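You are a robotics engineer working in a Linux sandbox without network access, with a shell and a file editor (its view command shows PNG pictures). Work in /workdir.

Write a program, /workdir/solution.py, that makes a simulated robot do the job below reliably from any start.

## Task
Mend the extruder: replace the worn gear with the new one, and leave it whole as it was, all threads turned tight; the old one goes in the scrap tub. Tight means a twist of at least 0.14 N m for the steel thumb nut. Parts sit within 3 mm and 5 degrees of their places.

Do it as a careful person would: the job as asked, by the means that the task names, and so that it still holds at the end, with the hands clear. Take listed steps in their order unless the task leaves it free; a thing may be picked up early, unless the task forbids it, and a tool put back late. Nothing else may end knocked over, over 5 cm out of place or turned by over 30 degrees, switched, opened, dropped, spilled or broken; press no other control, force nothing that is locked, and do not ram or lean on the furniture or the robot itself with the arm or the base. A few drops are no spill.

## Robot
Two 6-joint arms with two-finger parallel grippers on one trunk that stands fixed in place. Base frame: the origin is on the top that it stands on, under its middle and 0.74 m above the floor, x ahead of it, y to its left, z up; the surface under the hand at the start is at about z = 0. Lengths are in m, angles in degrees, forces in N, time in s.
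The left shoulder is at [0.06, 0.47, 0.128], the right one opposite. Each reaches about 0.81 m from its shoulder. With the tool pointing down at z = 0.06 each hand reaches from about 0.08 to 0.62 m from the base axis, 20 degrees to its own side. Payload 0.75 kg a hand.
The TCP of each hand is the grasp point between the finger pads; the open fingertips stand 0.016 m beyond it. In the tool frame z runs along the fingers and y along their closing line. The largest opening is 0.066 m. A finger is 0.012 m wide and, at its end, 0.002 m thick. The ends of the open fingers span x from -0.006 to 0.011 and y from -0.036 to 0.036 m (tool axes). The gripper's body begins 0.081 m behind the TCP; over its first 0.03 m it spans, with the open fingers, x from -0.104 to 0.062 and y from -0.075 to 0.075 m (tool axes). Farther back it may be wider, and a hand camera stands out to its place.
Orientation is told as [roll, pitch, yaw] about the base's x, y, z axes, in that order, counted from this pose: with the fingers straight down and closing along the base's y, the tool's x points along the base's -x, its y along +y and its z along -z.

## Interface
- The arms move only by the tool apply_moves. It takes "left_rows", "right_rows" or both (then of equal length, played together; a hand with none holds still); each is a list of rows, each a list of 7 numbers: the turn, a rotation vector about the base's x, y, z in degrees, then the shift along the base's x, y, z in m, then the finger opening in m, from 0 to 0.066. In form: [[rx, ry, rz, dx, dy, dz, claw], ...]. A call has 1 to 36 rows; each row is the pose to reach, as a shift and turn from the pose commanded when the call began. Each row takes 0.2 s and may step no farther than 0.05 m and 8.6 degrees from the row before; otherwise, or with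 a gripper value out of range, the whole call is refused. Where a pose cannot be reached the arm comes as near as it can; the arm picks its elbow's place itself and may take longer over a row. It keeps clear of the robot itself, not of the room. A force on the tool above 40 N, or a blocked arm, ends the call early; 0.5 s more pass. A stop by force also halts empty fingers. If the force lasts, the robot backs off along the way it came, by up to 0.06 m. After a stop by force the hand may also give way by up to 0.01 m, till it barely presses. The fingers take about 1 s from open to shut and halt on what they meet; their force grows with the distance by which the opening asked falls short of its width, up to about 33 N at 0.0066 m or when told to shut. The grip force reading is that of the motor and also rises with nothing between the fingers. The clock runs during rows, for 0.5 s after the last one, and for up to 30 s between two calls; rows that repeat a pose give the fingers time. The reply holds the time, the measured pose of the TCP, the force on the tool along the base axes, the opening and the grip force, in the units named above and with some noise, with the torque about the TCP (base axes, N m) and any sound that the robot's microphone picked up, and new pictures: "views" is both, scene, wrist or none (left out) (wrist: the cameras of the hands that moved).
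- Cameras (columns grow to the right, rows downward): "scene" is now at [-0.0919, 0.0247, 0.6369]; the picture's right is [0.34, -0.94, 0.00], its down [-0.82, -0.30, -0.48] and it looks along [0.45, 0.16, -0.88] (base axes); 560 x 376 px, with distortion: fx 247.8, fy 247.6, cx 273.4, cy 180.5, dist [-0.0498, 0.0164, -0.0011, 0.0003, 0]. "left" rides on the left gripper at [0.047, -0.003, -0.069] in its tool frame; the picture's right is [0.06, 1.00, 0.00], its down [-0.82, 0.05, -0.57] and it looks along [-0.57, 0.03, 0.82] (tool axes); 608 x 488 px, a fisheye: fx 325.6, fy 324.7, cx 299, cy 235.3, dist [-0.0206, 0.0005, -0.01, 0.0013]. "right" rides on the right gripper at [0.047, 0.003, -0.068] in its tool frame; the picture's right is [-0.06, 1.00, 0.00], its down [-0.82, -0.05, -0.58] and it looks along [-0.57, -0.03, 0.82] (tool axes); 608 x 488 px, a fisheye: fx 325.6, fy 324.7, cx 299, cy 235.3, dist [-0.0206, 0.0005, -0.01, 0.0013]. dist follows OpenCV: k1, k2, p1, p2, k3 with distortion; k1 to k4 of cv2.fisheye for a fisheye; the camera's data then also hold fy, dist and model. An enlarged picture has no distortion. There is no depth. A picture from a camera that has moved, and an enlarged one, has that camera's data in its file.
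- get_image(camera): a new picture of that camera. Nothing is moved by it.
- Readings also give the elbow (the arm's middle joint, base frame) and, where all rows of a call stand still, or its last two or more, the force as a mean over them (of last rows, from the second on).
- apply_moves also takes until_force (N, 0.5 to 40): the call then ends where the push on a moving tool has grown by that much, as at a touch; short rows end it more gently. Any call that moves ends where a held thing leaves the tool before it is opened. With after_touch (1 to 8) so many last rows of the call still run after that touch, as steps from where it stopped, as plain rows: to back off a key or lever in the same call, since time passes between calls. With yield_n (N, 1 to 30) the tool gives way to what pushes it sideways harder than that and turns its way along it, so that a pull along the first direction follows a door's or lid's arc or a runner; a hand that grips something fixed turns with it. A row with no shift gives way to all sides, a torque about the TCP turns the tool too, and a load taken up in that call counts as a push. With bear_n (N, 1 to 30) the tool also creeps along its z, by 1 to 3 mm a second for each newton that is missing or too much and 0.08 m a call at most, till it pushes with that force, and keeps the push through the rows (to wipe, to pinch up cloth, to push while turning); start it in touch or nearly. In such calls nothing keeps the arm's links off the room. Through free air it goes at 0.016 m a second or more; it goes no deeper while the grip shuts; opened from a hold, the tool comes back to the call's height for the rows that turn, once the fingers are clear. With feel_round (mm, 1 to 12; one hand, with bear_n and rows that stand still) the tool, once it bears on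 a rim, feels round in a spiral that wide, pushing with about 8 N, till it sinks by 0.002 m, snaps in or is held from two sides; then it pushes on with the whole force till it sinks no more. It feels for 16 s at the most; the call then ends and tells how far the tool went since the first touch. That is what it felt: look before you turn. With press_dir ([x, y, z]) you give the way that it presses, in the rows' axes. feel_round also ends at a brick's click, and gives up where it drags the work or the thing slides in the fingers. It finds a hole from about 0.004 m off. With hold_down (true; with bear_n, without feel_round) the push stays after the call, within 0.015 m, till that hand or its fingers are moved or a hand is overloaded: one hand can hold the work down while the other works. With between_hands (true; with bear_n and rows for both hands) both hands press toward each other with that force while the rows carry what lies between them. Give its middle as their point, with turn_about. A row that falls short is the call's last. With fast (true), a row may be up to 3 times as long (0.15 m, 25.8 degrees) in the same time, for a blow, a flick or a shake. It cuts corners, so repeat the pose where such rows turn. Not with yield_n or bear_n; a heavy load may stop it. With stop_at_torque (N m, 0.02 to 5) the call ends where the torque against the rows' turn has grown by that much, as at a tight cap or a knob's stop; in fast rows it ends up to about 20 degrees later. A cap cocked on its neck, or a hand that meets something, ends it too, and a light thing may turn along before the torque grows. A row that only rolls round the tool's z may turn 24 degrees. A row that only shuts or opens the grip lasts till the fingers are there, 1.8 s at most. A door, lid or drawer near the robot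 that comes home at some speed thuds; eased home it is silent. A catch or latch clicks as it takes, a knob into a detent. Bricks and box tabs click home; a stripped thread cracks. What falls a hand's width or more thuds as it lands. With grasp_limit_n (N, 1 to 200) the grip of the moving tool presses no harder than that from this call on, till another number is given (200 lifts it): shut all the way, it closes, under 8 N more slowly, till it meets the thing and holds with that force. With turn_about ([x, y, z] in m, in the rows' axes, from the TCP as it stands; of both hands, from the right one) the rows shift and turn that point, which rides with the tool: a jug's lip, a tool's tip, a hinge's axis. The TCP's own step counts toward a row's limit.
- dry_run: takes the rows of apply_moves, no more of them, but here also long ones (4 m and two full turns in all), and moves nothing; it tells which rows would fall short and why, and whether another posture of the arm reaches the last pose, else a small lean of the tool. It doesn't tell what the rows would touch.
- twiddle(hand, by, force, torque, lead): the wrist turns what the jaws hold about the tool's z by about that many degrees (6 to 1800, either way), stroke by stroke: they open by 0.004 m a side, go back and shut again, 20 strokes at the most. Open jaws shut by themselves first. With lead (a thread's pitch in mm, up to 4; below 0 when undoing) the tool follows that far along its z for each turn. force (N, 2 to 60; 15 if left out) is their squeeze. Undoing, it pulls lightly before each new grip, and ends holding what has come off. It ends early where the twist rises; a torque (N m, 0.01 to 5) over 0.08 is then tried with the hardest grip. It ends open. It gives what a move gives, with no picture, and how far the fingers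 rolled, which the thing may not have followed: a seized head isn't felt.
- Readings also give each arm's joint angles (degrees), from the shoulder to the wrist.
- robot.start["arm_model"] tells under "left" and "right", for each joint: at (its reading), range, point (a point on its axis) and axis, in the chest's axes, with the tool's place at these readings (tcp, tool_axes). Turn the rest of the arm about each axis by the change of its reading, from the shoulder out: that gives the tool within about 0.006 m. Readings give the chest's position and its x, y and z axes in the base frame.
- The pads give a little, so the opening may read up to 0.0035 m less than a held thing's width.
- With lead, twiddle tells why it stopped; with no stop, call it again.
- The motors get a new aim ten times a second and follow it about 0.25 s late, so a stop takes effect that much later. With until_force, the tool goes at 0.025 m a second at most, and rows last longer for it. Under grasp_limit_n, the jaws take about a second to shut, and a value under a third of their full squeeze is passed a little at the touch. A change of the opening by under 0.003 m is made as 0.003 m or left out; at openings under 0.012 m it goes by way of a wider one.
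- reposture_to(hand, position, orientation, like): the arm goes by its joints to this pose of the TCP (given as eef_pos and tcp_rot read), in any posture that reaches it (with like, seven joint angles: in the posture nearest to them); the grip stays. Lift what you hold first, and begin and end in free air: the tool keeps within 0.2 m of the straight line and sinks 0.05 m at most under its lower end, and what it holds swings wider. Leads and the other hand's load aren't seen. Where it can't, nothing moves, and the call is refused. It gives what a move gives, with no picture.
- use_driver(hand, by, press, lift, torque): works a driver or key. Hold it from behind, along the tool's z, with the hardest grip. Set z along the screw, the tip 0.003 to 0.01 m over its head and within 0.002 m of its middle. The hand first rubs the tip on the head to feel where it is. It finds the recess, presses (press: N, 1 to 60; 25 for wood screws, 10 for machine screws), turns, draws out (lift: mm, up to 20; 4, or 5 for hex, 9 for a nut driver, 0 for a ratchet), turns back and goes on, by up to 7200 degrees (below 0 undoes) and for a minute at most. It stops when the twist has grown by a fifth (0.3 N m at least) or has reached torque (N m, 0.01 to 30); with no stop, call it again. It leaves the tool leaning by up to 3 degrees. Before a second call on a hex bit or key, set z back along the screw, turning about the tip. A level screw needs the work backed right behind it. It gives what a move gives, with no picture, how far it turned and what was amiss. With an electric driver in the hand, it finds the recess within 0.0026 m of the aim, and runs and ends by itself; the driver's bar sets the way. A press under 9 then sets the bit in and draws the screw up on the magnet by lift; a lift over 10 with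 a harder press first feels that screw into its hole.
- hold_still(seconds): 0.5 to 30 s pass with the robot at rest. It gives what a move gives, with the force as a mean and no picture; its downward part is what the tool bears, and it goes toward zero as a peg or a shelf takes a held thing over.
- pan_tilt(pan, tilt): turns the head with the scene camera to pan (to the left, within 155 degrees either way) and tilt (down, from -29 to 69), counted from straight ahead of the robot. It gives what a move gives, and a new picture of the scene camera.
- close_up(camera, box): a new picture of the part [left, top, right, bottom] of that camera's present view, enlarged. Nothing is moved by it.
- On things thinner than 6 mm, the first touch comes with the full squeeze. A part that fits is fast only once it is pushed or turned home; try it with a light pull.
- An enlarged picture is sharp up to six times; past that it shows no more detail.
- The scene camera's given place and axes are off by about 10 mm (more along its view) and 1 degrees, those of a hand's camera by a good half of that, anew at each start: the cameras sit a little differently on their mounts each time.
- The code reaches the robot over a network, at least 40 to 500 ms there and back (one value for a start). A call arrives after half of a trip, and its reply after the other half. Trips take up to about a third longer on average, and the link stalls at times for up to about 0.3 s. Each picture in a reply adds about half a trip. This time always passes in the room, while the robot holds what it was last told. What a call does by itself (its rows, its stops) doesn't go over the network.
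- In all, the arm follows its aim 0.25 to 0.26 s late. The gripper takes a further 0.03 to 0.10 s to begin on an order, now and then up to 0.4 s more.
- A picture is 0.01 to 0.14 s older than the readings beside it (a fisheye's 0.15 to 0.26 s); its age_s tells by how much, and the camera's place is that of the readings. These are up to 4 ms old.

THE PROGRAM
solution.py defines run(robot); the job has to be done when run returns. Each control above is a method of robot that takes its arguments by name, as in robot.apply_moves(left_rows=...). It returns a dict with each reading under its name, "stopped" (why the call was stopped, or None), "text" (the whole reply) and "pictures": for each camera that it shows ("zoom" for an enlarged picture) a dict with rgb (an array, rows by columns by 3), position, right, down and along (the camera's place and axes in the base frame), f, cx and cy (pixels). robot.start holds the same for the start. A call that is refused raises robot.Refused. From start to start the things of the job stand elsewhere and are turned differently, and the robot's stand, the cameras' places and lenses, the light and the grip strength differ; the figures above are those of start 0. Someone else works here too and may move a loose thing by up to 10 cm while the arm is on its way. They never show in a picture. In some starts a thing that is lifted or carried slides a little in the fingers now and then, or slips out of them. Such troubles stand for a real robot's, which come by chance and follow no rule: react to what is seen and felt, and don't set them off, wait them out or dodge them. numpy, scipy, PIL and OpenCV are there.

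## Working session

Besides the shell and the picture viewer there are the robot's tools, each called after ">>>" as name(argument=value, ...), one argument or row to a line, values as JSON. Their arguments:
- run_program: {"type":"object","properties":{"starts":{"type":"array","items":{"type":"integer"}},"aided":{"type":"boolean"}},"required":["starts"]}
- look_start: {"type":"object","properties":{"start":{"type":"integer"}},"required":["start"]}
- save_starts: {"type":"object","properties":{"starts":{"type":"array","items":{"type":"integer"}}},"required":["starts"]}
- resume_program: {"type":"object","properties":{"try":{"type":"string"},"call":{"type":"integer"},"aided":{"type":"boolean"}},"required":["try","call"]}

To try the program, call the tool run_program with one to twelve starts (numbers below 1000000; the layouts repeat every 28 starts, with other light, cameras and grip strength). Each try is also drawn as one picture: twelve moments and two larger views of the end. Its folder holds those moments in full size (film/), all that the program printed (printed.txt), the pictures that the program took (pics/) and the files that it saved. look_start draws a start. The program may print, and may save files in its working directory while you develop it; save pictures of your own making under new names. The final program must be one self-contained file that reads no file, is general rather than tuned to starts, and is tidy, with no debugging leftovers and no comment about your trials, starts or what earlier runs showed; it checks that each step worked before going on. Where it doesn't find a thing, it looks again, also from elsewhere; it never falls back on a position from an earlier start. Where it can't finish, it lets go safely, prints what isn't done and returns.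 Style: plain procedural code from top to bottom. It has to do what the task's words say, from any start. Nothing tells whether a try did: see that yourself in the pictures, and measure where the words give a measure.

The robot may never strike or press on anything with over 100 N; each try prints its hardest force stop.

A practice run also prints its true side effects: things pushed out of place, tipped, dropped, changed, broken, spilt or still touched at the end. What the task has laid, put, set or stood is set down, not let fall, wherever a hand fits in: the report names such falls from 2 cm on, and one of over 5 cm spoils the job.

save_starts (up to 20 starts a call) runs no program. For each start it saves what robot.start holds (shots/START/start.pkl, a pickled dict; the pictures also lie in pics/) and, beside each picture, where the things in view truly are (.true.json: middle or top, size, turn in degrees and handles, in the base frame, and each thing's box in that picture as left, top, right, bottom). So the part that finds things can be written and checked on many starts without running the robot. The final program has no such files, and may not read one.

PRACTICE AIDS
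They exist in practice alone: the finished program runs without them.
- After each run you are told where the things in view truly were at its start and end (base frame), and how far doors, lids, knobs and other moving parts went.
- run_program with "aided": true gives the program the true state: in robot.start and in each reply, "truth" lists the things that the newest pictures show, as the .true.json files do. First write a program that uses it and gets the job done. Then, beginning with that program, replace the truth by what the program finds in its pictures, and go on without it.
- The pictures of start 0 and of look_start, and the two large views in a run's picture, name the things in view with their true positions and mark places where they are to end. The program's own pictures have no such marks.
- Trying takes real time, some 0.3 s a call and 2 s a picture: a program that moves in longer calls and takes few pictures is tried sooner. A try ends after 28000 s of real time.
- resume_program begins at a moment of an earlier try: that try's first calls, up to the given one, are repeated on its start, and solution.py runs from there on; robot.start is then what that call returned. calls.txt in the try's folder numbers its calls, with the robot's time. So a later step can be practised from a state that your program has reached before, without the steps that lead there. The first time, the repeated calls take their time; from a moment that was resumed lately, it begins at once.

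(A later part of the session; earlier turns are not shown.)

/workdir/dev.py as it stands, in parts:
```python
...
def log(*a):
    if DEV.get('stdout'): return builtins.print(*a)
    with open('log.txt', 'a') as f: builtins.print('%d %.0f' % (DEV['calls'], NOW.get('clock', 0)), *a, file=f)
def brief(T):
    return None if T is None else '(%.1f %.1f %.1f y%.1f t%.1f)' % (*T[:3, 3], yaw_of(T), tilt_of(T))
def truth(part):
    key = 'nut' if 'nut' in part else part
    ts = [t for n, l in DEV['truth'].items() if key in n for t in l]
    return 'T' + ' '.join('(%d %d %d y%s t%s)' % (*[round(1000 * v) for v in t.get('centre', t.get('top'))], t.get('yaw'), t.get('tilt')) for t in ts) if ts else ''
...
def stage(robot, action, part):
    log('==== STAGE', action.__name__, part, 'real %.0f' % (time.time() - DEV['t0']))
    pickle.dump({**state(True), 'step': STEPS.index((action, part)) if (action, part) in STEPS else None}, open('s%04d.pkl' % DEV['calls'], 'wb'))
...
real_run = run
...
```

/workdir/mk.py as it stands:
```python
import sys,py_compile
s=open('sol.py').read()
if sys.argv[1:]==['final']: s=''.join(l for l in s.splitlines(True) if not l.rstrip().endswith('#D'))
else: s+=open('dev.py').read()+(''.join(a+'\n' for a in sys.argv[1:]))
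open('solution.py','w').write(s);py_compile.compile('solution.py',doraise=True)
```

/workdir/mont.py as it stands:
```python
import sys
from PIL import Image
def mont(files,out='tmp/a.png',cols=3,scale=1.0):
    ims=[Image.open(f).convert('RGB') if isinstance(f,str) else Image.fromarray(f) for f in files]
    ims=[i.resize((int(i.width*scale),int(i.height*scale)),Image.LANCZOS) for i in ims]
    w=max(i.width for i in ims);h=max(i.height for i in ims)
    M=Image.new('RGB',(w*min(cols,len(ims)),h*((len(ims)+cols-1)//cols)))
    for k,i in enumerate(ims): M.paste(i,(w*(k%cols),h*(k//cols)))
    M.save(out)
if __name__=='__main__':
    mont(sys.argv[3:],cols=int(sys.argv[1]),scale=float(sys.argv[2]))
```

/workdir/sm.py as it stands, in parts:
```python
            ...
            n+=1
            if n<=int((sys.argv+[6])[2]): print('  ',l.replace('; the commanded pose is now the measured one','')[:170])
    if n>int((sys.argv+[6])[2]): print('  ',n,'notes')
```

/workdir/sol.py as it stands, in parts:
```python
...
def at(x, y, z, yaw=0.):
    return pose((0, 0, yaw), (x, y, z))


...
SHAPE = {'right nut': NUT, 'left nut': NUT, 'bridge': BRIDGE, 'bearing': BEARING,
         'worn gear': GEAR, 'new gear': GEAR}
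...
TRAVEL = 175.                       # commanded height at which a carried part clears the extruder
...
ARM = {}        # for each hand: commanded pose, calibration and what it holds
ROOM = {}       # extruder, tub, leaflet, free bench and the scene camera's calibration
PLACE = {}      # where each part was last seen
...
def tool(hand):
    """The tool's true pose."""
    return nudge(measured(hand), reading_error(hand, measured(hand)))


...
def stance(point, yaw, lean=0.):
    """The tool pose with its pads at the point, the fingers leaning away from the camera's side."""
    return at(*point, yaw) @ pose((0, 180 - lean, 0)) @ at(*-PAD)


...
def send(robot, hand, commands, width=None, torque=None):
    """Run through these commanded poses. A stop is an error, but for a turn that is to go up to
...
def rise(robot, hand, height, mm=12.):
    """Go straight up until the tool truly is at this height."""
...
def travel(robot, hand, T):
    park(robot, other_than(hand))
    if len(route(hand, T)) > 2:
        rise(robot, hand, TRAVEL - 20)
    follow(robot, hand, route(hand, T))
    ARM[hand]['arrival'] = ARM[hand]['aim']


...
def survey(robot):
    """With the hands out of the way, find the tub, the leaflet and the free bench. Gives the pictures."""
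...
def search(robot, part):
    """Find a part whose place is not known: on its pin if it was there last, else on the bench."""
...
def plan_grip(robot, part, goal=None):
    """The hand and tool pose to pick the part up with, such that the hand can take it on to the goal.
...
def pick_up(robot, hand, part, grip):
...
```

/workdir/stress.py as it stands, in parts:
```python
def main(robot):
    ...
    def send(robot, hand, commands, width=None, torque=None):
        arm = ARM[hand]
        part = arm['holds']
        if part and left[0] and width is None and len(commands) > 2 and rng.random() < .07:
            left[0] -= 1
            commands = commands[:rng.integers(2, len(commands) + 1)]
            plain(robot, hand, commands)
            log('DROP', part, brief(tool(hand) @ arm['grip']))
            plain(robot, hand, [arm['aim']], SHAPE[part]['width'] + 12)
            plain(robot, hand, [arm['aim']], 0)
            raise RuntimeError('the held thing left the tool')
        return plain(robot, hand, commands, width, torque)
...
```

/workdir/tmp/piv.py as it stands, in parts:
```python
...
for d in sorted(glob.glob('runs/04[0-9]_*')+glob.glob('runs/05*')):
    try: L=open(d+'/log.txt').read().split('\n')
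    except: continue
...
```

View /workdir/runs/058_start241/film.png

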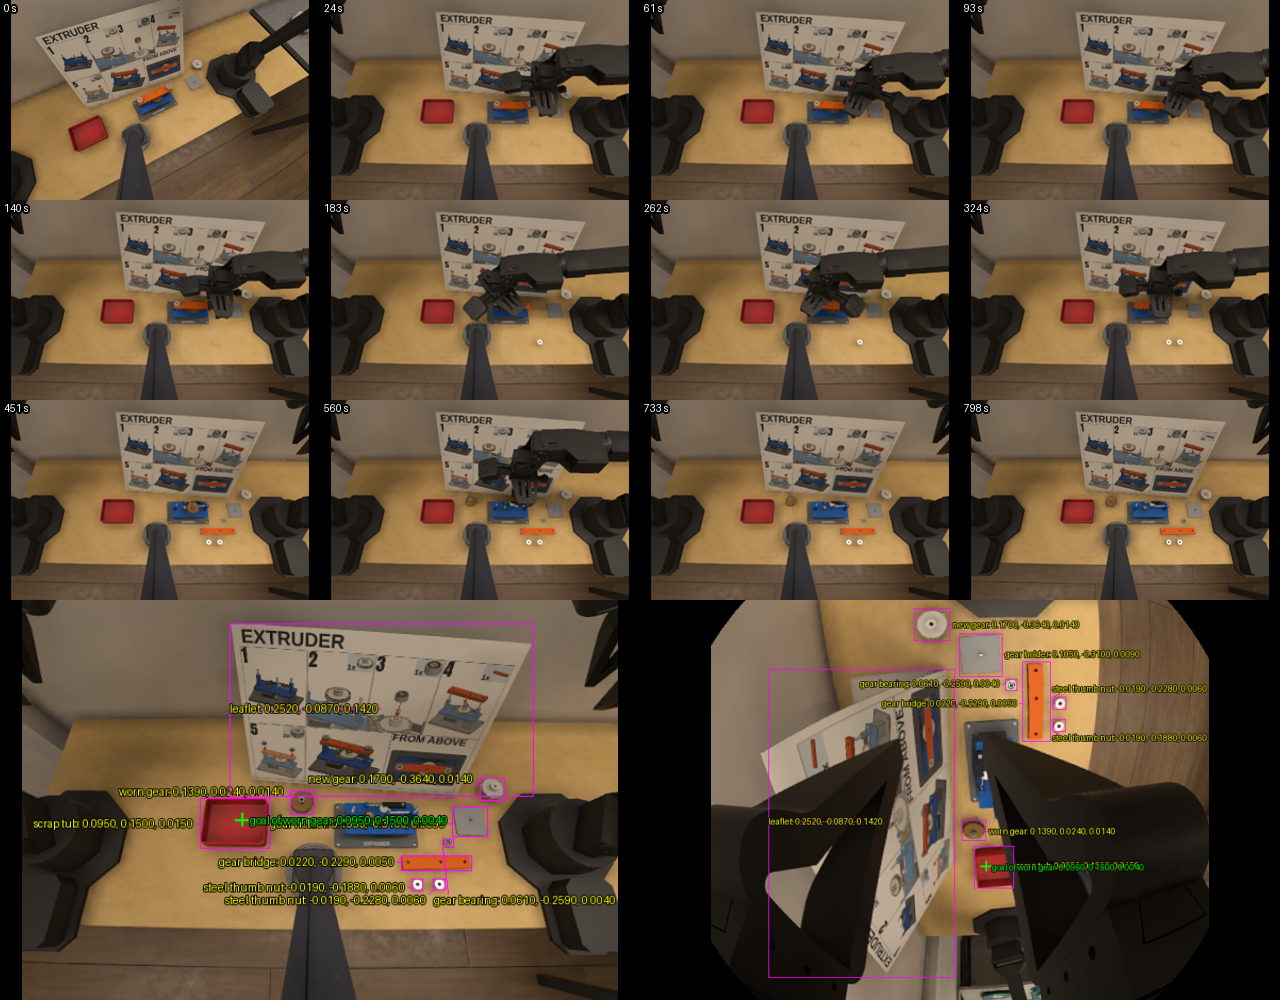

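```bash
cd /workdir; sed -n '285,345p' runs/058_start241/calls.txt | cut -c1-100 | awk '{printf "%s %s %s; ", $1,$2,$4}'; echo; ls runs/058_start241/pics | grep png | sort -n | tr '\n' ' '
```

```text
285 390.7 apply_moves; 286 392.7 apply_moves; 287 392.7 close_up; 288 395.5 apply_moves; 289 399.5 apply_moves; 290 400.3 reposture_to; 291 400.3 close_up; 292 400.4 close_up; 293 400.7 dry_run; 294 406.7 apply_moves; 295 407.8 apply_moves; 296 407.9 close_up; 297 408.7 dry_run; 298 411.0 apply_moves; 299 412.3 apply_moves; 300 412.4 close_up; 301 415.2 apply_moves; 302 415.3 close_up; 303 418.4 apply_moves; 304 421.4 apply_moves; 305 422.3 apply_moves; 306 423.3 apply_moves; 307 424.2 apply_moves; 308 425.2 apply_moves; 309 427.7 apply_moves; 310 428.4 apply_moves; 311 429.6 apply_moves; 312 429.6 dry_run; 313 432.4 apply_moves; 314 433.2 reposture_to; 315 438.7 apply_moves; 316 439.5 reposture_to; 317 444.1 apply_moves; 318 444.8 apply_moves; 319 444.9 close_up; 320 446.6 apply_moves; 321 450.2 apply_moves; 322 451.0 reposture_to; 323 451.0 close_up; 324 451.1 close_up; 325 451.4 dry_run; 326 457.0 apply_moves; 327 458.6 apply_moves; 328 458.6 close_up; 329 461.5 apply_moves; 330 461.6 close_up; 331 464.7 apply_moves; 332 465.7 apply_moves; 333 466.6 apply_moves; 334 467.6 apply_moves; 335 468.6 apply_moves; 336 472.1 apply_moves; 337 472.2 dry_run; 338 473.4 apply_moves; 339 476.0 apply_moves; 340 476.8 apply_moves; 341 477.9 apply_moves; 342 478.0 dry_run; 343 479.6 apply_moves; 344 480.3 reposture_to; 345 485.9 apply_moves; 
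000_left.png 000_right.png 000_scene.png 006_scene.png 007_zoom.png 008_zoom.png 009_zoom.png 010_zoom.png 011_zoom.png 012_zoom.png 016_zoom.png 019_zoom.png 107_zoom.png 111_zoom.png 114_zoom.png 127_zoom.png 141_zoom.png 146_zoom.png 226_zoom.png 231_zoom.png 233_zoom.png 244_zoom.png 259_zoom.png 264_zoom.png 267_zoom.png 277_zoom.png 291_zoom.png 296_zoom.png 299_zoom.png 309_zoom.png 323_zoom.png 327_zoom.png 328_zoom.png 333_zoom.png 337_zoom.png 339_zoom.png 357_zoom.png 361_zoom.png 363_zoom.png 367_zoom.png 369_zoom.png 387_zoom.png 388_zoom.png 389_zoom.png 390_zoom.png 391_zoom.png 392_zoom.png 393_zoom.png 396_zoom.png 400_zoom.png 403_zoom.png 407_zoom.png 410_zoom.png 413_zoom.png 416_zoom.png 421_zoom.png 425_zoom.png 428_zoom.png 432_zoom.png 435_zoom.png 438_zoom.png 441_zoom.png 449_zoom.png 450_zoom.png 451_zoom.png 452_zoom.png 453_zoom.png 454_zoom.png 455_zoom.png 458_zoom.png 463_zoom.png 466_zoom.png 469_zoom.png 472_zoom.png 475_zoom.png 478_zoom.png 483_zoom.png 487_zoom.png 491_zoom.png 494_zoom.png 497_zoom.png 500_zoom.png 503_zoom.png 511_zoom.png 512_zoom.png 513_zoom.png 514_zoom.png 515_zoom.png 516_zoom.png 517_zoom.png 520_zoom.png 524_zoom.png 525_zoom.png 530_zoom.png 538_zoom.png 539_zoom.png 540_zoom.png 541_zoom.png 542_zoom.png 543_zoom.png 544_zoom.png 548_zoom.png 551_zoom.png 552_zoom.png 557_zoom.png 559_zoom.png 574_zoom.png 575_zoom.png 580_zoom.png 590_zoom.png 591_zoom.png 592_zoom.png 593_zoom.png 594_zoom.png 595_zoom.png 596_zoom.png 599_zoom.png 603_zoom.png 606_zoom.png 609_zoom.png 612_zoom.png 615_zoom.png 618_zoom.png 623_zoom.png 628_zoom.png 631_zoom.png 634_zoom.png 637_zoom.png 640_zoom.png 643_zoom.png 
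```

```bash
cd /workdir/runs/058_start241/pics && python3 ../../../mont.py 4 .62 339_zoom.png 357_zoom.png 361_zoom.png 363_zoom.png 367_zoom.png 369_zoom.png 387_zoom.png 388_zoom.png 389_zoom.png 396_zoom.png 400_zoom.png 425_zoom.png 2>/dev/null || (cd /workdir && python3 mont.py 4 .62 $(for n in 339 357 361 363 367 369 387 388 389 396 400 425; do echo runs/058_start241/pics/${n}_zoom.png; done))
```

```text
(no output)
```

View /workdir/tmp/a.png

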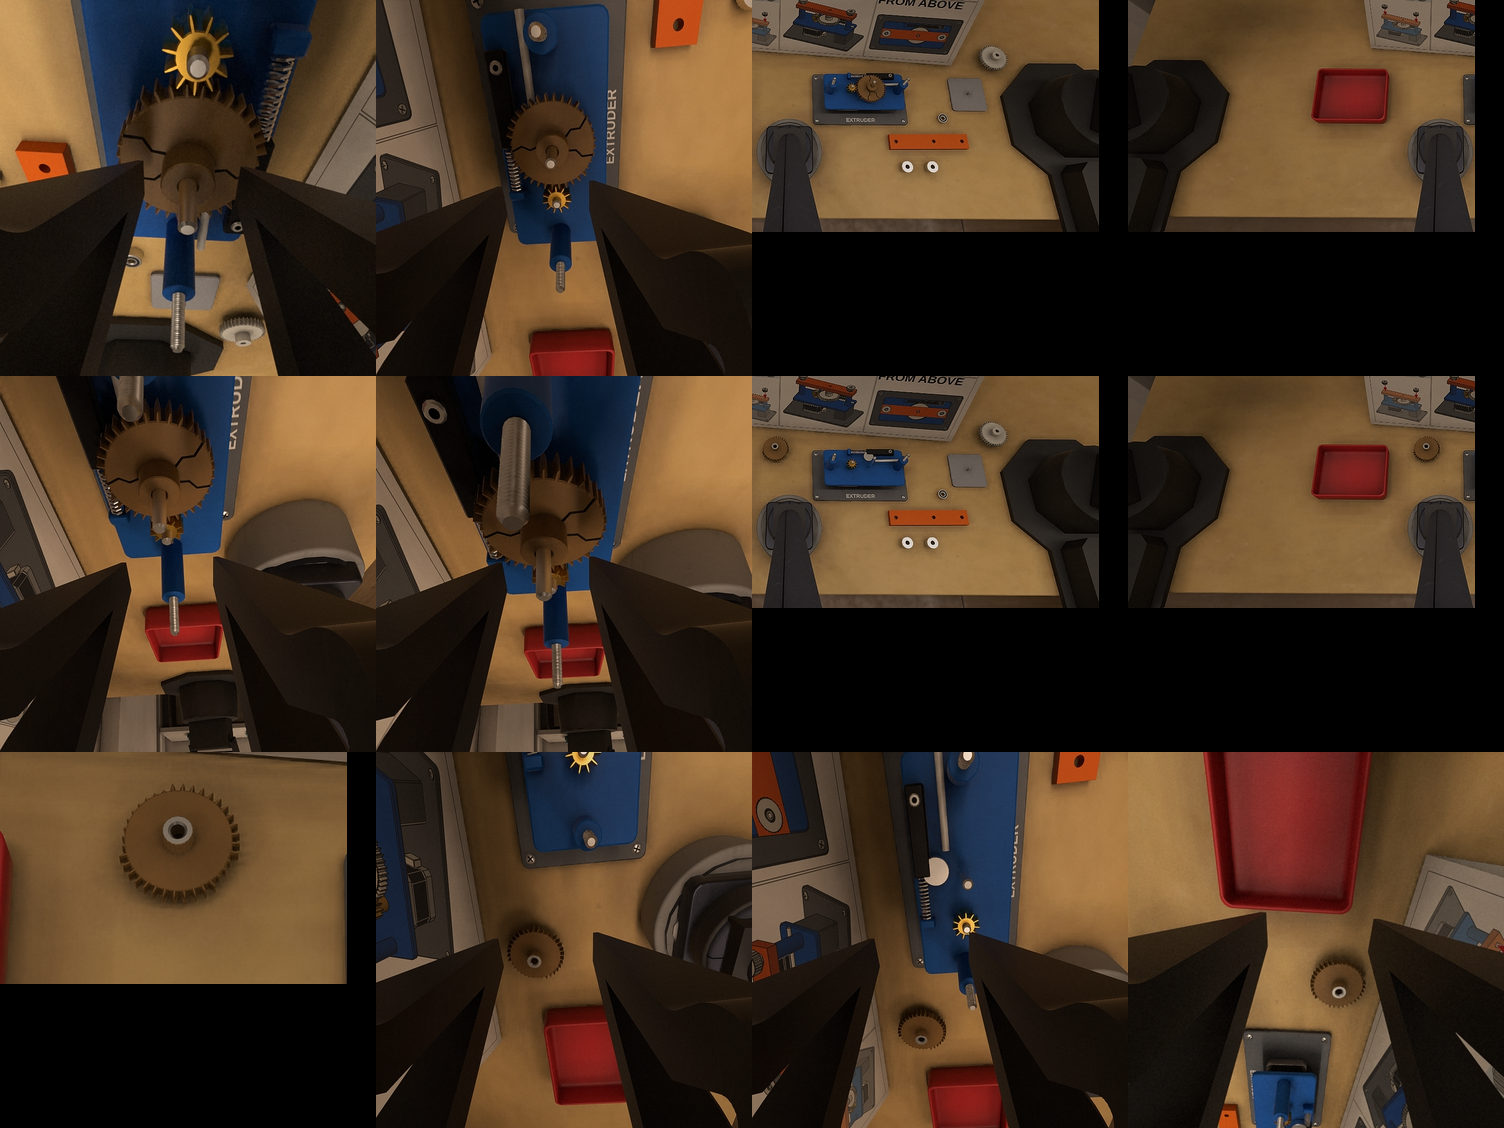

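```bash
cd /workdir && grep -H "TROUBLE.*left the tool" runs/0[2-5]*/log.txt | sed 's/runs\///; s/\/log.txt//; s/RuntimeError(.stopped in row//; s/the held thing left the tool//; s/; the commanded pose is now the measured one//' | cut -c1-170 | awk '{k=substr($1,1,3); if (k<"040"||k>"046") print}' ; echo; ls runs | cut -c1-3 | sort | uniq -c | awk '$2>="028"{printf "%s:%s ",$2,$1}'; echo; sed -n '346,372p' runs/058_start241/calls.txt | awk '{printf "%s %s %s; ", $1,$2,$4}'; cat stress.py
```

```text
028_start32:119 268 TROUBLE unscrew left nut stopped in row 10 (right hand):  T(95 34 106 y-124.0 t12) (-29 -150 6 y-88.0 t0)
028_start32:136 296 TROUBLE unscrew left nut stopped in row 14 (right hand):  T(95 34 106 y148.0 t0) (-29 -150 6 y-88.0 t0)
028_start39:466 785 TROUBLE screw_down right nut stopped in row 12 (right hand):  T(-26 -141 6 y149.0 t0) (95 -174 101 y45.0 t0)
028_start39:479 809 TROUBLE screw_down right nut stopped in row 12 (right hand):  T(-26 -141 6 y149.0 t0) (95 -174 101 y43.0 t0)
028_start39:504 852 TROUBLE screw_down right nut stopped in row 13 (right hand):  T(-26 -141 6 y149.0 t0) (95 -174 101 y38.0 t0)
028_start39:556 934 TROUBLE screw_down right nut stopped in row 13 (right hand):  T(-26 -141 6 y149.0 t0) (95 -174 101 y37.0 t0)
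032_start85:80 132 TROUBLE take_off right nut stopped in row 7 (right hand):  T(95 -66 101 y-90.0 t0) (95 -174 105 y79.0 t0)
034_start115:161 283 TROUBLE take_off left nut stopped in row 7 (right hand):  T(95 34 105 y-144.0 t0) (-42 -225 6 y-12.0 t0)
034_start115:532 851 TROUBLE mount bridge stopped in row 7 (right hand):  T(201 -270 5 y-92.0 t180)
034_start121:81 162 TROUBLE take_off right nut stopped in row 8 (right hand):  T(95 -66 101 y-90.0 t0) (95 -174 105 y170.0 t0)
034_start139:79 141 TROUBLE take_off right nut stopped in row 7 (right hand):  T(95 -66 101 y-90.0 t0) (95 -174 105 y-169.0 t0)
036_start141:83 167 TROUBLE take_off right nut stopped in row 8 (right hand):  T(95 -66 101 y-90.0 t0) (95 -174 105 y-147.0 t0)
047_start162:273 450 TROUBLE scrap worn gear stopped in row 8 (left hand):  T(95 -28 62 y-91.0 t0)
055_start210:428 728 TROUBLE mount bridge  10 (right hand): ') T(25 -229 5 y-75.0 t0)
055_start211:448 698 TROUBLE mount bridge  8 (right hand): ') T(30 -97 5 y-91.0 t0)
056_start222:250 394 TROUBLE take_off bridge  8 (right hand): ') T(138 -54 11 y-86.0 t180)

028:6 029:1 030:6 031:8 032:11 033:1 034:12 035:1 036:12 037:1 038:1 039:5 040:9 041:1 042:1 043:1 044:1 045:1 046:1 047:12 048:1 049:12 050:1 051:12 052:1 053:1 054:12 055:12 056:12 057:10 058:12 
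346 486.6 reposture_to; 347 486.7 close_up; 348 486.8 close_up; 349 488.0 close_up; 350 488.1 close_up; 351 488.2 close_up; 352 488.3 close_up; 353 488.4 close_up; 354 488.5 dry_run; 355 493.8 apply_moves; 356 493.9 close_up; 357 494.4 dry_run; 358 494.4 dry_run; 359 497.2 apply_moves; 360 497.2 close_up; 361 497.7 dry_run; 362 500.1 apply_moves; 363 500.1 close_up; 364 500.6 dry_run; 365 503.6 apply_moves; 366 503.7 close_up; 367 504.1 dry_run; 368 506.5 apply_moves; 369 506.5 close_up; 370 507.0 dry_run; 371 510.0 apply_moves; 372 510.0 close_up; def main(robot):
    global send, STEPS
    STEPS = STEPS[:-3]
    rng = np.random.default_rng(int(abs(sum(robot.start['left_joint angles']) * 1000 + 77777 * robot.start['right_eef_pos'][0])) + SEED)
    plain = send
    left = [3]
    def send(robot, hand, commands, width=None, torque=None):
        arm = ARM[hand]
        part = arm['holds']
        if part and left[0] and width is None and len(commands) > 2 and rng.random() < .07:
            left[0] -= 1
            commands = commands[:rng.integers(2, len(commands) + 1)]
            plain(robot, hand, commands)
            log('DROP', part, brief(tool(hand) @ arm['grip']))
            plain(robot, hand, [arm['aim']], SHAPE[part]['width'] + 12)
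            plain(robot, hand, [arm['aim']], 0)
            raise RuntimeError('the held thing left the tool')
        return plain(robot, hand, commands, width, torque)
    real_run(robot)
```

```bash
cd /workdir && python3 mont.py 2 1.3 runs/058_start241/pics/389_zoom.png runs/058_start241/pics/396_zoom.png; cat runs/058_start241/pics/389_zoom.json; grep -h "TROUBLE.*left the tool\|DROP" runs/04[0-6]*/log.txt | cut -c1-200 | sed 's/RuntimeError(.stopped in row//; s/the held thing left the tool//' | head -50
```

```text
{"position": [-0.0973, 0.0, 0.629], "right": [0.0012, -1.0, 0.0], "down": [-0.9266, -0.0011, -0.3759], "along": [0.3759, 0.0005, -0.9266], "f": 2571.1, "cx": 384.0, "cy": 65.3, "age_s": 0.036}233 371 DROP bearing (90.9 -130.0 81.1 y-0.5 t0.7)
235 373 TROUBLE take_off bearing  T(95 -128 80 y-88.0 t0)
373 594 DROP new gear (89.9 -132.1 122.6 y-38.0 t0.7)
375 596 TROUBLE mount new gear  T(-426 -183 -703 y99.0 t104)
462 784 DROP right nut (99.6 -175.2 122.9 y11.0 t0.7)
464 786 TROUBLE screw_on right nut  T(36 -221 6 y-69.0 t0) (94 -175 108 y-142.0 t28)
83 155 DROP right nut (105.1 -74.1 107.1 y-0.2 t0.9)
85 158 TROUBLE take_off right nut  T(95 34 101 y-90.0 t0) (95 -74 106 y-149.0 t0)
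88 161 DROP right nut (105.0 -74.8 122.8 y-0.2 t1.6)
90 164 TROUBLE take_off right nut  T(95 34 101 y-90.0 t0) (95 -74 106 y-147.0 t0)
149 239 TROUBLE take_off right nut stopped in row 7 (left hand): ; the commanded pose is now the measured one T(95 34 101 y-90.0 t0) (95 -74 105 y147.0 t0)
328 530 DROP bridge (105.9 -19.0 87.7 y-0.3 t0.4)
330 533 TROUBLE take_off bridge  T(95 -20 90 y-90.0 t0)
593 1062 DROP left nut (69.5 -102.2 151.8 y17.4 t0.9)
595 1065 TROUBLE screw_on left nut  T(-10 -128 6 y71.0 t180) (95 -174 101 y-172.0 t0)
630 1130 DROP left nut (88.5 -52.4 112.5 y-30.8 t0.5)
632 1132 TROUBLE screw_on left nut  T(95 -66 101 y33.0 t180) (95 -174 101 y-172.0 t0)
332 542 DROP new gear (85.3 -137.0 117.0 y32.2 t1.3)
334 545 TROUBLE mount new gear  T(305 -72 -725 y50.0 t22)
281 479 DROP worn gear (82.0 -34.8 55.5 y0.1 t0.7)
283 481 TROUBLE scrap worn gear  T(95 -28 62 y-90.0 t0)
419 667 DROP bearing (10.8 -225.2 102.2 y-0.1 t1.0)
421 669 TROUBLE mount bearing  T(27 -223 4 y-91.0 t0)
497 688 DROP bearing (10.7 -243.7 114.8 y-0.9 t1.3)
499 691 TROUBLE mount bearing  T(9 -246 4 y-98.0 t0)
372 592 DROP bearing (78.9 -77.4 113.2 y-7.7 t2.2)
374 594 TROUBLE mount bearing  T(6 -226 4 y-144.0 t0)
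180 351 DROP left nut (84.7 47.7 135.8 y0.9 t0.9)
182 354 TROUBLE take_off left nut  T(96 32 108 y-144.0 t32) (88 -279 6 y-152.0 t0)
450 768 DROP bearing (79.8 -202.9 148.9 y-29.1 t0.9)
452 771 TROUBLE mount bearing  T(90 -218 9 y-131.0 t0)
521 882 DROP bridge (149.4 -315.9 10.2 y0.0 t1.2)
523 885 TROUBLE mount bridge  T(157 -332 5 y-91.0 t0)
```

View /workdir/tmp/a.png

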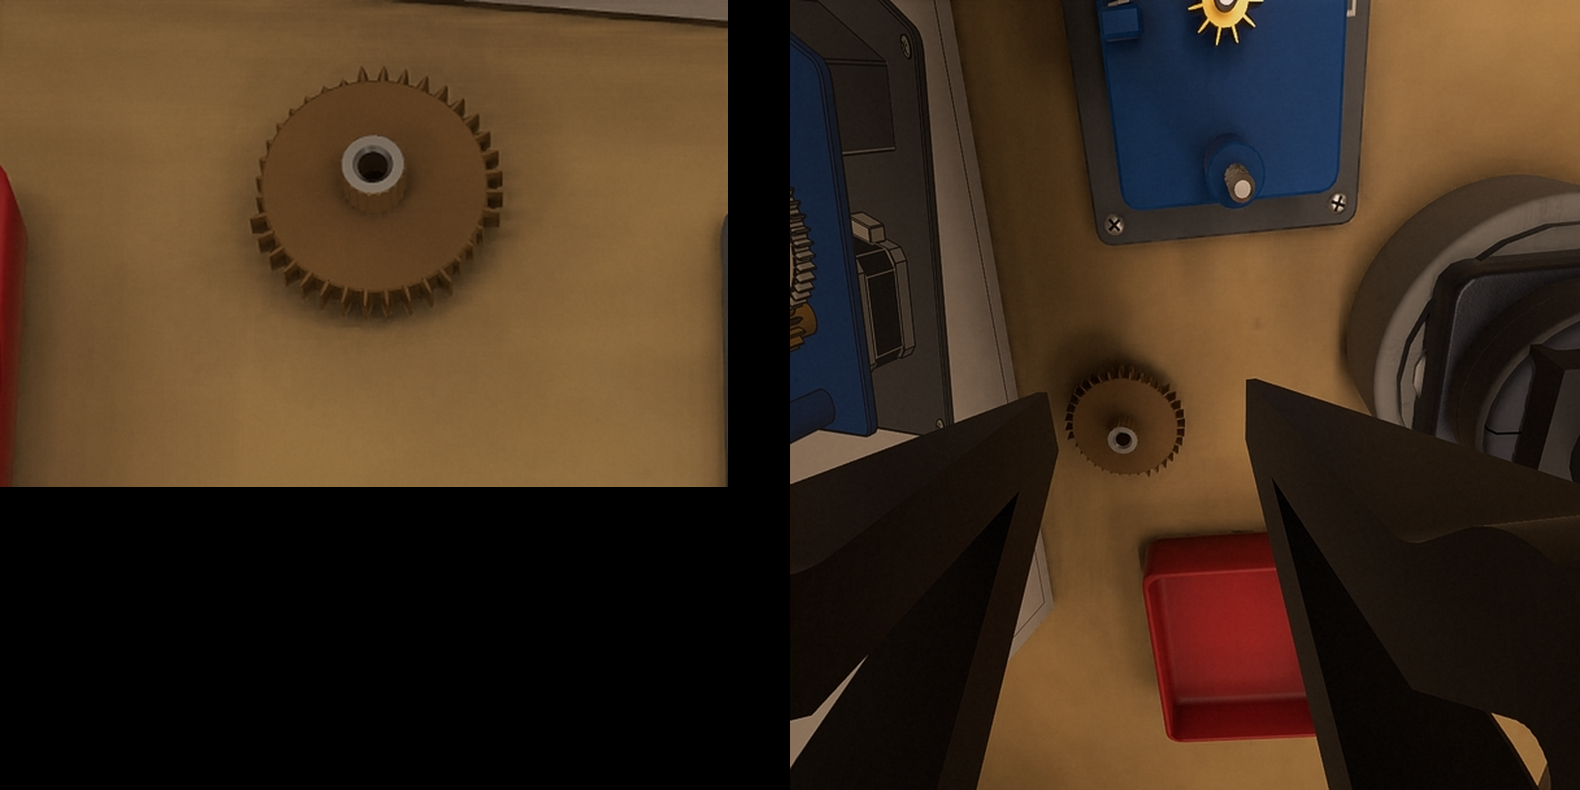

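```bash
cd /workdir && awk '$1>=262 && $1<=282' runs/047_start162/log.txt | grep -v "  fit" | cut -c1-190; grep -n "left the tool" -B7 runs/055_start21[01]/log.txt runs/056_start222/log.txt | grep -v "  fit\|TROUBLE\|  lower" | cut -c1-200
python3 mk.py 'def main(robot):
    DEV["stdout"]=True
    NOW.update(robot.start)
    def show(tag): log(tag, brief(measured("left")), opening("left"), NOW["left_gripper_force"], NOW["left_ft_force"], truth("worn gear"), NOW.get("stopped"))
    NOW.update(robot.get_image(camera="left")); show("start")
    for k in range(5):
        NOW.update(robot.apply_moves(left_rows=[[0,0,0,0,0,.005*(i+1),0] for i in range(3)],views="wrist")); show(k)
'
```

```text
262 433 mount left 124 0.52 [-0.1  -0.28  0.78  1.7  -1.5   2.07]
262 433 bearings left 305 0.78 change [ -3.55   2.01   1.21  -7.05 -12.44   0.05]
265 437 bearings left 234 0.8 change [-0.26 -0.01 -0.08  0.74  1.02 -1.16]
265 437 look worn gear (101.7 -28.0 48.5 y0.8 t0.5) T(95 -28 62 y-90.0 t0)
266 440   approach [-0.71 -0.24 -0.24  0.01 -0.43 -0.19]
267 440 bearings left 217 0.78 change [-0.13 -0.1   0.2   0.12  0.23  0.25]
267 440 look worn gear (101.7 -27.6 49.0 y0.7 t0.6) T(95 -28 62 y-90.0 t0)
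268 444   approach [-0.58 -0.23 -0.34  0.35 -0.58  0.15]
269 445   lower [101.1 -29.1  91.6] [-0.6 -1.3  2.5] [0.4, -2.9, 4.2]
270 446   lower [101.1 -28.7  86.7] [-0.6 -1.7  2.4] [0.7, -2.6, 4.6]
271 447   lower [101.3 -28.2  83.1] [-0.8 -2.2  4.5] [0.1, -4.1, 4.2]
272 448 gripped worn gear 14.7 [ 0.8  0.2  0.  -0.1  2.  -2. ] 32.8
273 448   TEXT ['stopped in row 8 (left hand): the held thing left the tool; the commanded pose is now the measured one']
273 450 TROUBLE scrap worn gear stopped in row 8 (left hand): the held thing left the tool; the commanded pose is now the measured one T(95 -28 62 y-91.0 t0)
runs/055_start210/log.txt-421-420 713 look bridge (9.7 -221.2 0.9 y0.3 t1.0) T(26 -229 5 y-90.0 t0)
runs/055_start210/log.txt-422-421 717   approach [ 0.23  0.22 -0.25  0.06  0.62 -2.35]
runs/055_start210/log.txt-427-426 723 gripped bridge 23.0 [-0.4 -0.2  0.1  0.6 -1.4 -1. ] 32.8
runs/055_start210/log.txt:428:428 725   TEXT ['heard: thud', 'stopped in row 10 (right hand): the held thing left the tool; the commanded pose is now the measured one']
--
runs/055_start211/log.txt-466-447 695 in hand bridge [-1.45 -0.31 -0.22  0.35  0.3  -5.91] (104.1 -114.4 116.6 y-0.6 t2.0) T(95 -121 121 y-90.0 t2)
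runs/055_start211/log.txt:467:448 695   TEXT ['stopped in row 8 (right hand): the held thing left the tool; the commanded pose is now the measured one']
--
runs/056_start222/log.txt-221-240 379   approach [ 0.8   0.15 -0.31 -0.8   0.99  0.1 ]
runs/056_start222/log.txt-222-241 382   approach [ 0.72  0.15 -0.   -0.2  -0.51  0.5 ]
runs/056_start222/log.txt-226-245 386 gripped bridge 23.2 [-0.9 -0.2 -0.1  0.2 -0.4 -1. ] 30.9
runs/056_start222/log.txt-227-247 389 choose right (-39.8 -177.9 18.0 y89.9 t1.0) roll -19 cost -29.6 8
runs/056_start222/log.txt:228:250 392   TEXT ['stopped in row 8 (right hand): the held thing left the tool; the commanded pose is now the measured one']
```

>>> resume_program(
  try="058_start241",
  call=308,
  aided=true,
)

```text
start 241: the program ran to its end; ended at 432 s after 6 calls; force stops 0; side effects: none; picture: runs/059_start241/film.png
truly, at the start (base frame, m): new gear middle [0.17, -0.364, 0.014], turned -137.0 degrees; gear bridge middle [0.095, -0.12, 0.09], turned -90.0 degrees; steel thumb nut middle [0.095, -0.066, 0.101], turned -90.0 degrees; steel thumb nut middle [0.095, -0.174, 0.101], turned -90.0 degrees; worn gear middle [0.095, -0.128, 0.062], turned -90.0 degrees; scrap tub top [0.095, 0.15, 0.004], turned -90.0 degrees; leaflet middle [0.252, -0.087, 0.142], turned -94.0 degrees; gear holder middle [0.105, -0.31, 0.009], turned -90.0 degrees
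truly, at the end (base frame, m): new gear middle [0.17, -0.364, 0.014], turned -137.0 degrees; gear bearing middle [0.061, -0.259, 0.004], turned -60.0 degrees; gear bridge middle [0.022, -0.229, 0.005], turned -89.0 degrees; steel thumb nut middle [-0.019, -0.188, 0.006], turned -135.0 degrees; steel thumb nut middle [-0.019, -0.228, 0.006], turned -133.0 degrees; worn gear middle [0.095, -0.128, 0.062], turned -89.0 degrees; scrap tub top [0.095, 0.15, 0.004], turned -90.0 degrees; leaflet middle [0.252, -0.087, 0.142], turned -94.0 degrees; gear holder middle [0.105, -0.31, 0.009], turned -90.0 degrees; scrap tub middle [0.095, 0.15, 0.015], turned -90.0 degrees
start (90.6 -130.0 81.1 y-88.8 t17.0) 14.9 21.8 [0.5, -7.0, 7.5] T(95 -128 62 y-90.0 t1) None
0 (90.6 -129.7 88.3 y-88.7 t16.7) 14.9 21.7 [-0.2, 11.6, -5.2] T(95 -127 69 y-90.0 t0) None
  TEXT ['stopped in row 3 (left hand): the held thing left the tool; the commanded pose is now the measured one']
1 (90.4 -129.4 100.6 y-88.7 t16.3) 5.0 21.6 [-0.4, 11.2, 0.2] T(95 -128 62 y-89.0 t0) stopped in row 3 (left hand): the held thing left the tool; the commanded pose is now the measured one
2 (90.2 -129.6 100.6 y-88.7 t15.6) 5.0 22.1 [-1.0, 14.2, -16.4] T(95 -128 62 y-89.0 t0) None
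3 (89.9 -129.1 101.9 y-88.8 t14.0) 4.6 21.8 [-0.8, 18.5, -25.3] T(95 -128 62 y-89.0 t0) None
  TEXT ['stopped in row 3 (left hand): the held thing left the tool; the commanded pose is now the measured one']
4 (91.4 -130.0 130.3 y-88.7 t14.8) 0.0 16.8 [-0.3, 11.3, -3.6] T(95 -128 62 y-89.0 t0) stopped in row 3 (left hand): the held thing left the tool; the commanded pose is now the measured one
END real 408
```

```bash
cd /workdir && cat > drop.py <<'E'
def main(robot):
    global STEPS
    rng = np.random.default_rng(int(abs(sum(robot.start['left_joint angles']) * 1000 + 77777 * robot.start['right_eef_pos'][0])) + SEED)
    def toss(robot, part):
        hand, grip = plan_grip(robot, part)
        pick_up(robot, hand, part, grip)
        arm = ARM[hand]
        rise(robot, hand, TRAVEL - 20)
        T = stance((rng.uniform(60, 120), min(ROOM['extruder'][1, 3] - 130, -200) - rng.uniform(0, 30), TRAVEL - 12), 90, rng.uniform(-15, 30))
        travel(robot, hand, T)
        d = rng.uniform(-1, 1, 3) * (4, 12, 0)
        send(robot, hand, [at(*d * k) @ arm['aim'] for k in range(3)], 19)
        send(robot, hand, [arm['aim']] * 5, 30)
        arm['holds'] = None
        log('DROP', brief(tool(hand)))
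        survey(robot)
        log('LANDED', truth(part))
    STEPS = [(look_over, 'bench')] + [(toss, 'new gear')] * 6
    global persist
    plain = persist
    def persist(robot, action, thing):
        stage(robot, action, thing)
        try:
            if thing in SHAPE and thing not in PLACE:
                search(robot, thing)
            action(robot, thing)
            return True
        except (RuntimeError, LookupError, robot.Refused) as trouble:
            log('TROUBLE', action.__name__, thing, repr(trouble), truth(thing))
            return action is withdraw
    global print
    print = lambda *a: None
    real_run(robot)
E
python3 mk.py "SEED=0" "$(cat drop.py)"
```

```text
(no output)
```

>>> run_program(
  starts=[228,231,232,233,237,238,240,243],
  aided=true,
)

```text
start 228: the program ran to its end; ended at 130 s after 81 calls; force stops 0; side effects: none; picture: runs/060_start228/film.png
truly, at the start (base frame, m): new gear middle [0.076, -0.327, 0.014], turned 41.0 degrees; gear bridge middle [0.095, -0.02, 0.09], turned -90.0 degrees; steel thumb nut middle [0.095, 0.034, 0.101], turned -90.0 degrees; steel thumb nut middle [0.095, -0.074, 0.101], turned -90.0 degrees; worn gear middle [0.095, -0.028, 0.062], turned -90.0 degrees; scrap tub top [0.095, 0.25, 0.004], turned -90.0 degrees; leaflet middle [0.265, -0.05, 0.142], turned -92.0 degrees; gear holder middle [0.105, -0.21, 0.009], turned -90.0 degrees
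truly, at the end (base frame, m): new gear middle [0.068, -0.284, 0.014], turned -179.0 degrees; gear bridge middle [0.095, -0.02, 0.09], turned -90.0 degrees; steel thumb nut middle [0.095, 0.034, 0.101], turned -90.0 degrees; steel thumb nut middle [0.095, -0.074, 0.101], turned -90.0 degrees; worn gear middle [0.095, -0.028, 0.062], turned -90.0 degrees; scrap tub top [0.095, 0.25, 0.004], turned -90.0 degrees; scrap tub middle [0.095, 0.25, 0.015], turned -90.0 degrees; gear holder middle [0.105, -0.21, 0.009], turned -90.0 degrees; leaflet middle [0.265, -0.05, 0.142], turned -92.0 degrees

start 231: the program ran to its end; ended at 48 s after 25 calls; force stops 0; side effects: none; picture: runs/060_start231/film.png
truly, at the start (base frame, m): new gear middle [0.027, -0.296, 0.014], turned 119.0 degrees; gear bridge middle [0.095, -0.02, 0.09], turned -90.0 degrees; steel thumb nut middle [0.095, 0.034, 0.101], turned -90.0 degrees; steel thumb nut middle [0.095, -0.074, 0.101], turned -90.0 degrees; worn gear middle [0.095, -0.028, 0.062], turned -90.0 degrees; scrap tub top [0.095, 0.25, 0.004], turned -90.0 degrees; leaflet middle [0.255, -0.026, 0.142], turned -94.0 degrees; gear holder middle [0.105, -0.21, 0.009], turned -90.0 degrees
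truly, at the end (base frame, m): new gear middle [0.07, -0.346, 0.014], turned 119.0 degrees; gear bridge middle [0.095, -0.02, 0.09], turned -90.0 degrees; steel thumb nut middle [0.095, 0.034, 0.101], turned -90.0 degrees; steel thumb nut middle [0.095, -0.074, 0.101], turned -90.0 degrees; worn gear middle [0.095, -0.028, 0.062], turned -90.0 degrees; scrap tub top [0.095, 0.25, 0.004], turned -90.0 degrees; scrap tub middle [0.095, 0.25, 0.015], turned -90.0 degrees; gear holder middle [0.105, -0.21, 0.009], turned -90.0 degrees; leaflet middle [0.255, -0.026, 0.142], turned -94.0 degrees

start 232: the program ran to its end; ended at 130 s after 73 calls; force stops 0; side effects: none; picture: runs/060_start232/film.png
truly, at the start (base frame, m): new gear middle [0.01, -0.2, 0.014], turned -38.0 degrees; gear bridge middle [0.095, -0.02, 0.09], turned -90.0 degrees; steel thumb nut middle [0.095, 0.034, 0.101], turned -90.0 degrees; steel thumb nut middle [0.095, -0.074, 0.101], turned -90.0 degrees; worn gear middle [0.095, -0.028, 0.062], turned -90.0 degrees; scrap tub top [0.095, 0.25, 0.004], turned -90.0 degrees
truly, at the end (base frame, m): new gear middle [0.104, -0.115, 0.014], turned 8.0 degrees; gear bridge middle [0.095, -0.02, 0.09], turned -90.0 degrees; steel thumb nut middle [0.095, 0.034, 0.101], turned -90.0 degrees; steel thumb nut middle [0.095, -0.074, 0.101], turned -90.0 degrees; worn gear middle [0.095, -0.028, 0.062], turned -90.0 degrees; scrap tub top [0.095, 0.25, 0.004], turned -90.0 degrees; scrap tub middle [0.095, 0.25, 0.015], turned -90.0 degrees; gear holder middle [0.105, -0.21, 0.009], turned -90.0 degrees; leaflet middle [0.259, 0.039, 0.142], turned -91.0 degrees

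start 233: the program ran to its end; ended at 147 s after 100 calls; force stops 0; side effects: none; picture: runs/060_start233/film.png
truly, at the start (base frame, m): new gear middle [-0.006, -0.296, 0.014], turned -7.0 degrees; gear bridge middle [0.095, -0.12, 0.09], turned -90.0 degrees; steel thumb nut middle [0.095, -0.066, 0.101], turned -90.0 degrees; steel thumb nut middle [0.095, -0.174, 0.101], turned -90.0 degrees; worn gear middle [0.095, -0.128, 0.062], turned -90.0 degrees; scrap tub top [0.095, 0.15, 0.004], turned -90.0 degrees; leaflet middle [0.242, -0.141, 0.142], turned -94.0 degrees; gear holder middle [0.105, -0.31, 0.009], turned -90.0 degrees
truly, at the end (base frame, m): new gear middle [0.114, -0.259, 0.016], turned -2.0 degrees; gear bridge middle [0.095, -0.12, 0.09], turned -90.0 degrees; steel thumb nut middle [0.095, -0.066, 0.101], turned -90.0 degrees; steel thumb nut middle [0.095, -0.174, 0.101], turned -90.0 degrees; worn gear middle [0.095, -0.128, 0.062], turned -90.0 degrees; scrap tub top [0.095, 0.15, 0.004], turned -90.0 degrees; leaflet middle [0.242, -0.141, 0.142], turned -94.0 degrees; gear holder middle [0.105, -0.31, 0.009], turned -90.0 degrees; scrap tub middle [0.095, 0.15, 0.015], turned -90.0 degrees

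start 237: the program ran to its end; ended at 104 s after 58 calls; force stops 0; side effects: none; picture: runs/060_start237/film.png
truly, at the start (base frame, m): new gear middle [0.186, -0.373, 0.014], turned 22.0 degrees; gear bridge middle [0.095, -0.12, 0.09], turned -90.0 degrees; steel thumb nut middle [0.095, -0.066, 0.101], turned -90.0 degrees; steel thumb nut middle [0.095, -0.174, 0.101], turned -90.0 degrees; worn gear middle [0.095, -0.128, 0.062], turned -90.0 degrees; scrap tub top [0.095, 0.15, 0.004], turned -90.0 degrees; leaflet middle [0.243, -0.105, 0.142], turned -88.0 degrees; gear holder middle [0.105, -0.31, 0.009], turned -90.0 degrees
truly, at the end (base frame, m): new gear middle [-0.016, -0.225, 0.014], turned -37.0 degrees; gear bridge middle [0.095, -0.12, 0.09], turned -90.0 degrees; steel thumb nut middle [0.095, -0.066, 0.101], turned -90.0 degrees; steel thumb nut middle [0.095, -0.174, 0.101], turned -90.0 degrees; worn gear middle [0.095, -0.128, 0.062], turned -90.0 degrees; scrap tub top [0.095, 0.15, 0.004], turned -90.0 degrees; leaflet middle [0.243, -0.105, 0.142], turned -88.0 degrees; gear holder middle [0.105, -0.31, 0.009], turned -90.0 degrees; scrap tub middle [0.095, 0.15, 0.015], turned -90.0 degrees

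start 238: the program ran to its end; ended at 125 s after 67 calls; force stops 0; side effects: none; picture: runs/060_start238/film.png
truly, at the start (base frame, m): new gear middle [0.118, -0.259, 0.014], turned -112.0 degrees; gear bridge middle [0.095, -0.12, 0.09], turned -90.0 degrees; steel thumb nut middle [0.095, -0.066, 0.101], turned -90.0 degrees; steel thumb nut middle [0.095, -0.174, 0.101], turned -90.0 degrees; worn gear middle [0.095, -0.128, 0.062], turned -90.0 degrees; scrap tub top [0.095, 0.15, 0.004], turned -90.0 degrees; leaflet middle [0.255, -0.099, 0.142], turned -91.0 degrees; gear holder middle [0.105, -0.31, 0.009], turned -90.0 degrees
truly, at the end (base frame, m): new gear middle [0.153, -0.221, 0.015], turned -89.0 degrees; gear bridge middle [0.095, -0.12, 0.09], turned -90.0 degrees; steel thumb nut middle [0.095, -0.066, 0.101], turned -90.0 degrees; steel thumb nut middle [0.095, -0.174, 0.101], turned -90.0 degrees; worn gear middle [0.095, -0.128, 0.062], turned -90.0 degrees; scrap tub top [0.095, 0.15, 0.004], turned -90.0 degrees; gear holder middle [0.105, -0.31, 0.009], turned -90.0 degrees; leaflet middle [0.255, -0.099, 0.142], turned -91.0 degrees; scrap tub middle [0.095, 0.15, 0.015], turned -90.0 degrees

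start 240: the program ran to its end; ended at 223 s after 276 calls; force stops 0; side effects: ex gear on the floor; picture: runs/060_start240/film.png
truly, at the start (base frame, m): new gear middle [0.093, -0.339, 0.014], turned -177.0 degrees; gear bridge middle [0.095, -0.02, 0.09], turned -90.0 degrees; steel thumb nut middle [0.095, 0.034, 0.101], turned -90.0 degrees; steel thumb nut middle [0.095, -0.074, 0.101], turned -90.0 degrees; worn gear middle [0.095, -0.028, 0.062], turned -90.0 degrees; scrap tub top [0.095, 0.25, 0.004], turned -90.0 degrees; leaflet middle [0.26, 0.031, 0.142], turned -87.0 degrees; gear holder middle [0.105, -0.21, 0.009], turned -90.0 degrees
truly, at the end (base frame, m): gear bridge middle [0.095, -0.02, 0.09], turned -90.0 degrees; steel thumb nut middle [0.095, 0.034, 0.101], turned -90.0 degrees; steel thumb nut middle [0.095, -0.074, 0.101], turned -90.0 degrees; worn gear middle [0.095, -0.028, 0.062], turned -90.0 degrees; scrap tub top [0.095, 0.25, 0.004], turned -90.0 degrees; scrap tub middle [0.095, 0.25, 0.015], turned -90.0 degrees; gear holder middle [0.105, -0.21, 0.009], turned -90.0 degrees; leaflet middle [0.26, 0.031, 0.142], turned -87.0 degrees

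start 243: the program ran to its end; ended at 92 s after 57 calls; force stops 0; side effects: none; picture: runs/060_start243/film.png
truly, at the start (base frame, m): new gear middle [-0.002, -0.248, 0.014], turned 159.0 degrees; gear bridge middle [0.095, -0.02, 0.09], turned -90.0 degrees; steel thumb nut middle [0.095, 0.034, 0.101], turned -90.0 degrees; steel thumb nut middle [0.095, -0.074, 0.101], turned -90.0 degrees; worn gear middle [0.095, -0.028, 0.062], turned -90.0 degrees; scrap tub top [0.095, 0.25, 0.004], turned -90.0 degrees; leaflet middle [0.257, -0.074, 0.142], turned -90.0 degrees; gear holder middle [0.105, -0.21, 0.009], turned -90.0 degrees
truly, at the end (base frame, m): new gear middle [0.026, -0.206, 0.014], turned 35.0 degrees; gear bridge middle [0.095, -0.02, 0.09], turned -90.0 degrees; steel thumb nut middle [0.095, 0.034, 0.101], turned -90.0 degrees; steel thumb nut middle [0.095, -0.074, 0.101], turned -90.0 degrees; worn gear middle [0.095, -0.028, 0.062], turned -90.0 degrees; scrap tub top [0.095, 0.25, 0.004], turned -90.0 degrees; scrap tub middle [0.095, 0.25, 0.015], turned -90.0 degrees; gear holder middle [0.105, -0.21, 0.009], turned -90.0 degrees; leaflet middle [0.257, -0.074, 0.142], turned -90.0 degrees
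```

```bash
cd /workdir; for d in runs/060_*; do echo "== $d"; grep "LANDED\|TROUBLE\|CRASH" $d/log.txt | cut -c1-170; done
```

```text
== runs/060_start228
35 61 LANDED T(64 -194 14 y-176.0 t0)
59 97 LANDED T(69 -282 14 y-180.0 t180)
74 118 TROUBLE toss new gear RuntimeError('the fingers missed the new gear') T(70 -282 14 y180.0 t179)
== runs/060_start231
18 36 TROUBLE toss new gear RuntimeError('the new gear is not where it was') T(70 -346 14 y119.0 t0)
== runs/060_start232
35 67 LANDED T(95 -217 20 y-50.0 t8)
59 106 LANDED T(104 -115 14 y8.0 t180)
66 118 TROUBLE toss new gear RuntimeError('the new gear has been moved') T(104 -115 14 y8.0 t180)
== runs/060_start233
35 63 LANDED T(114 -259 16 y-2.0 t148)
93 138 TROUBLE toss new gear RuntimeError('the new gear was not found') T(114 -259 16 y-2.0 t148)
== runs/060_start237
36 67 LANDED T(-16 -225 14 y-37.0 t180)
51 92 TROUBLE toss new gear RuntimeError('the fingers missed the new gear') T(-16 -225 14 y-37.0 t180)
== runs/060_start238
36 70 LANDED T(153 -221 15 y-89.0 t29)
60 108 TROUBLE toss new gear RuntimeError('the new gear is not where it was') T(153 -221 15 y-89.0 t29)
== runs/060_start240
187 98 LANDED T(72 -160 14 y155.0 t0)
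211 138 LANDED T(-1885 1167 -716 y-49.0 t90)
269 214 TROUBLE toss new gear RuntimeError('the new gear was not found') T(-1880 1161 -716 y-49.0 t90)
== runs/060_start243
35 60 LANDED T(30 -202 14 y37.0 t180)
50 80 TROUBLE toss new gear RuntimeError('the fingers missed the new gear') T(30 -202 14 y34.0 t180)
```

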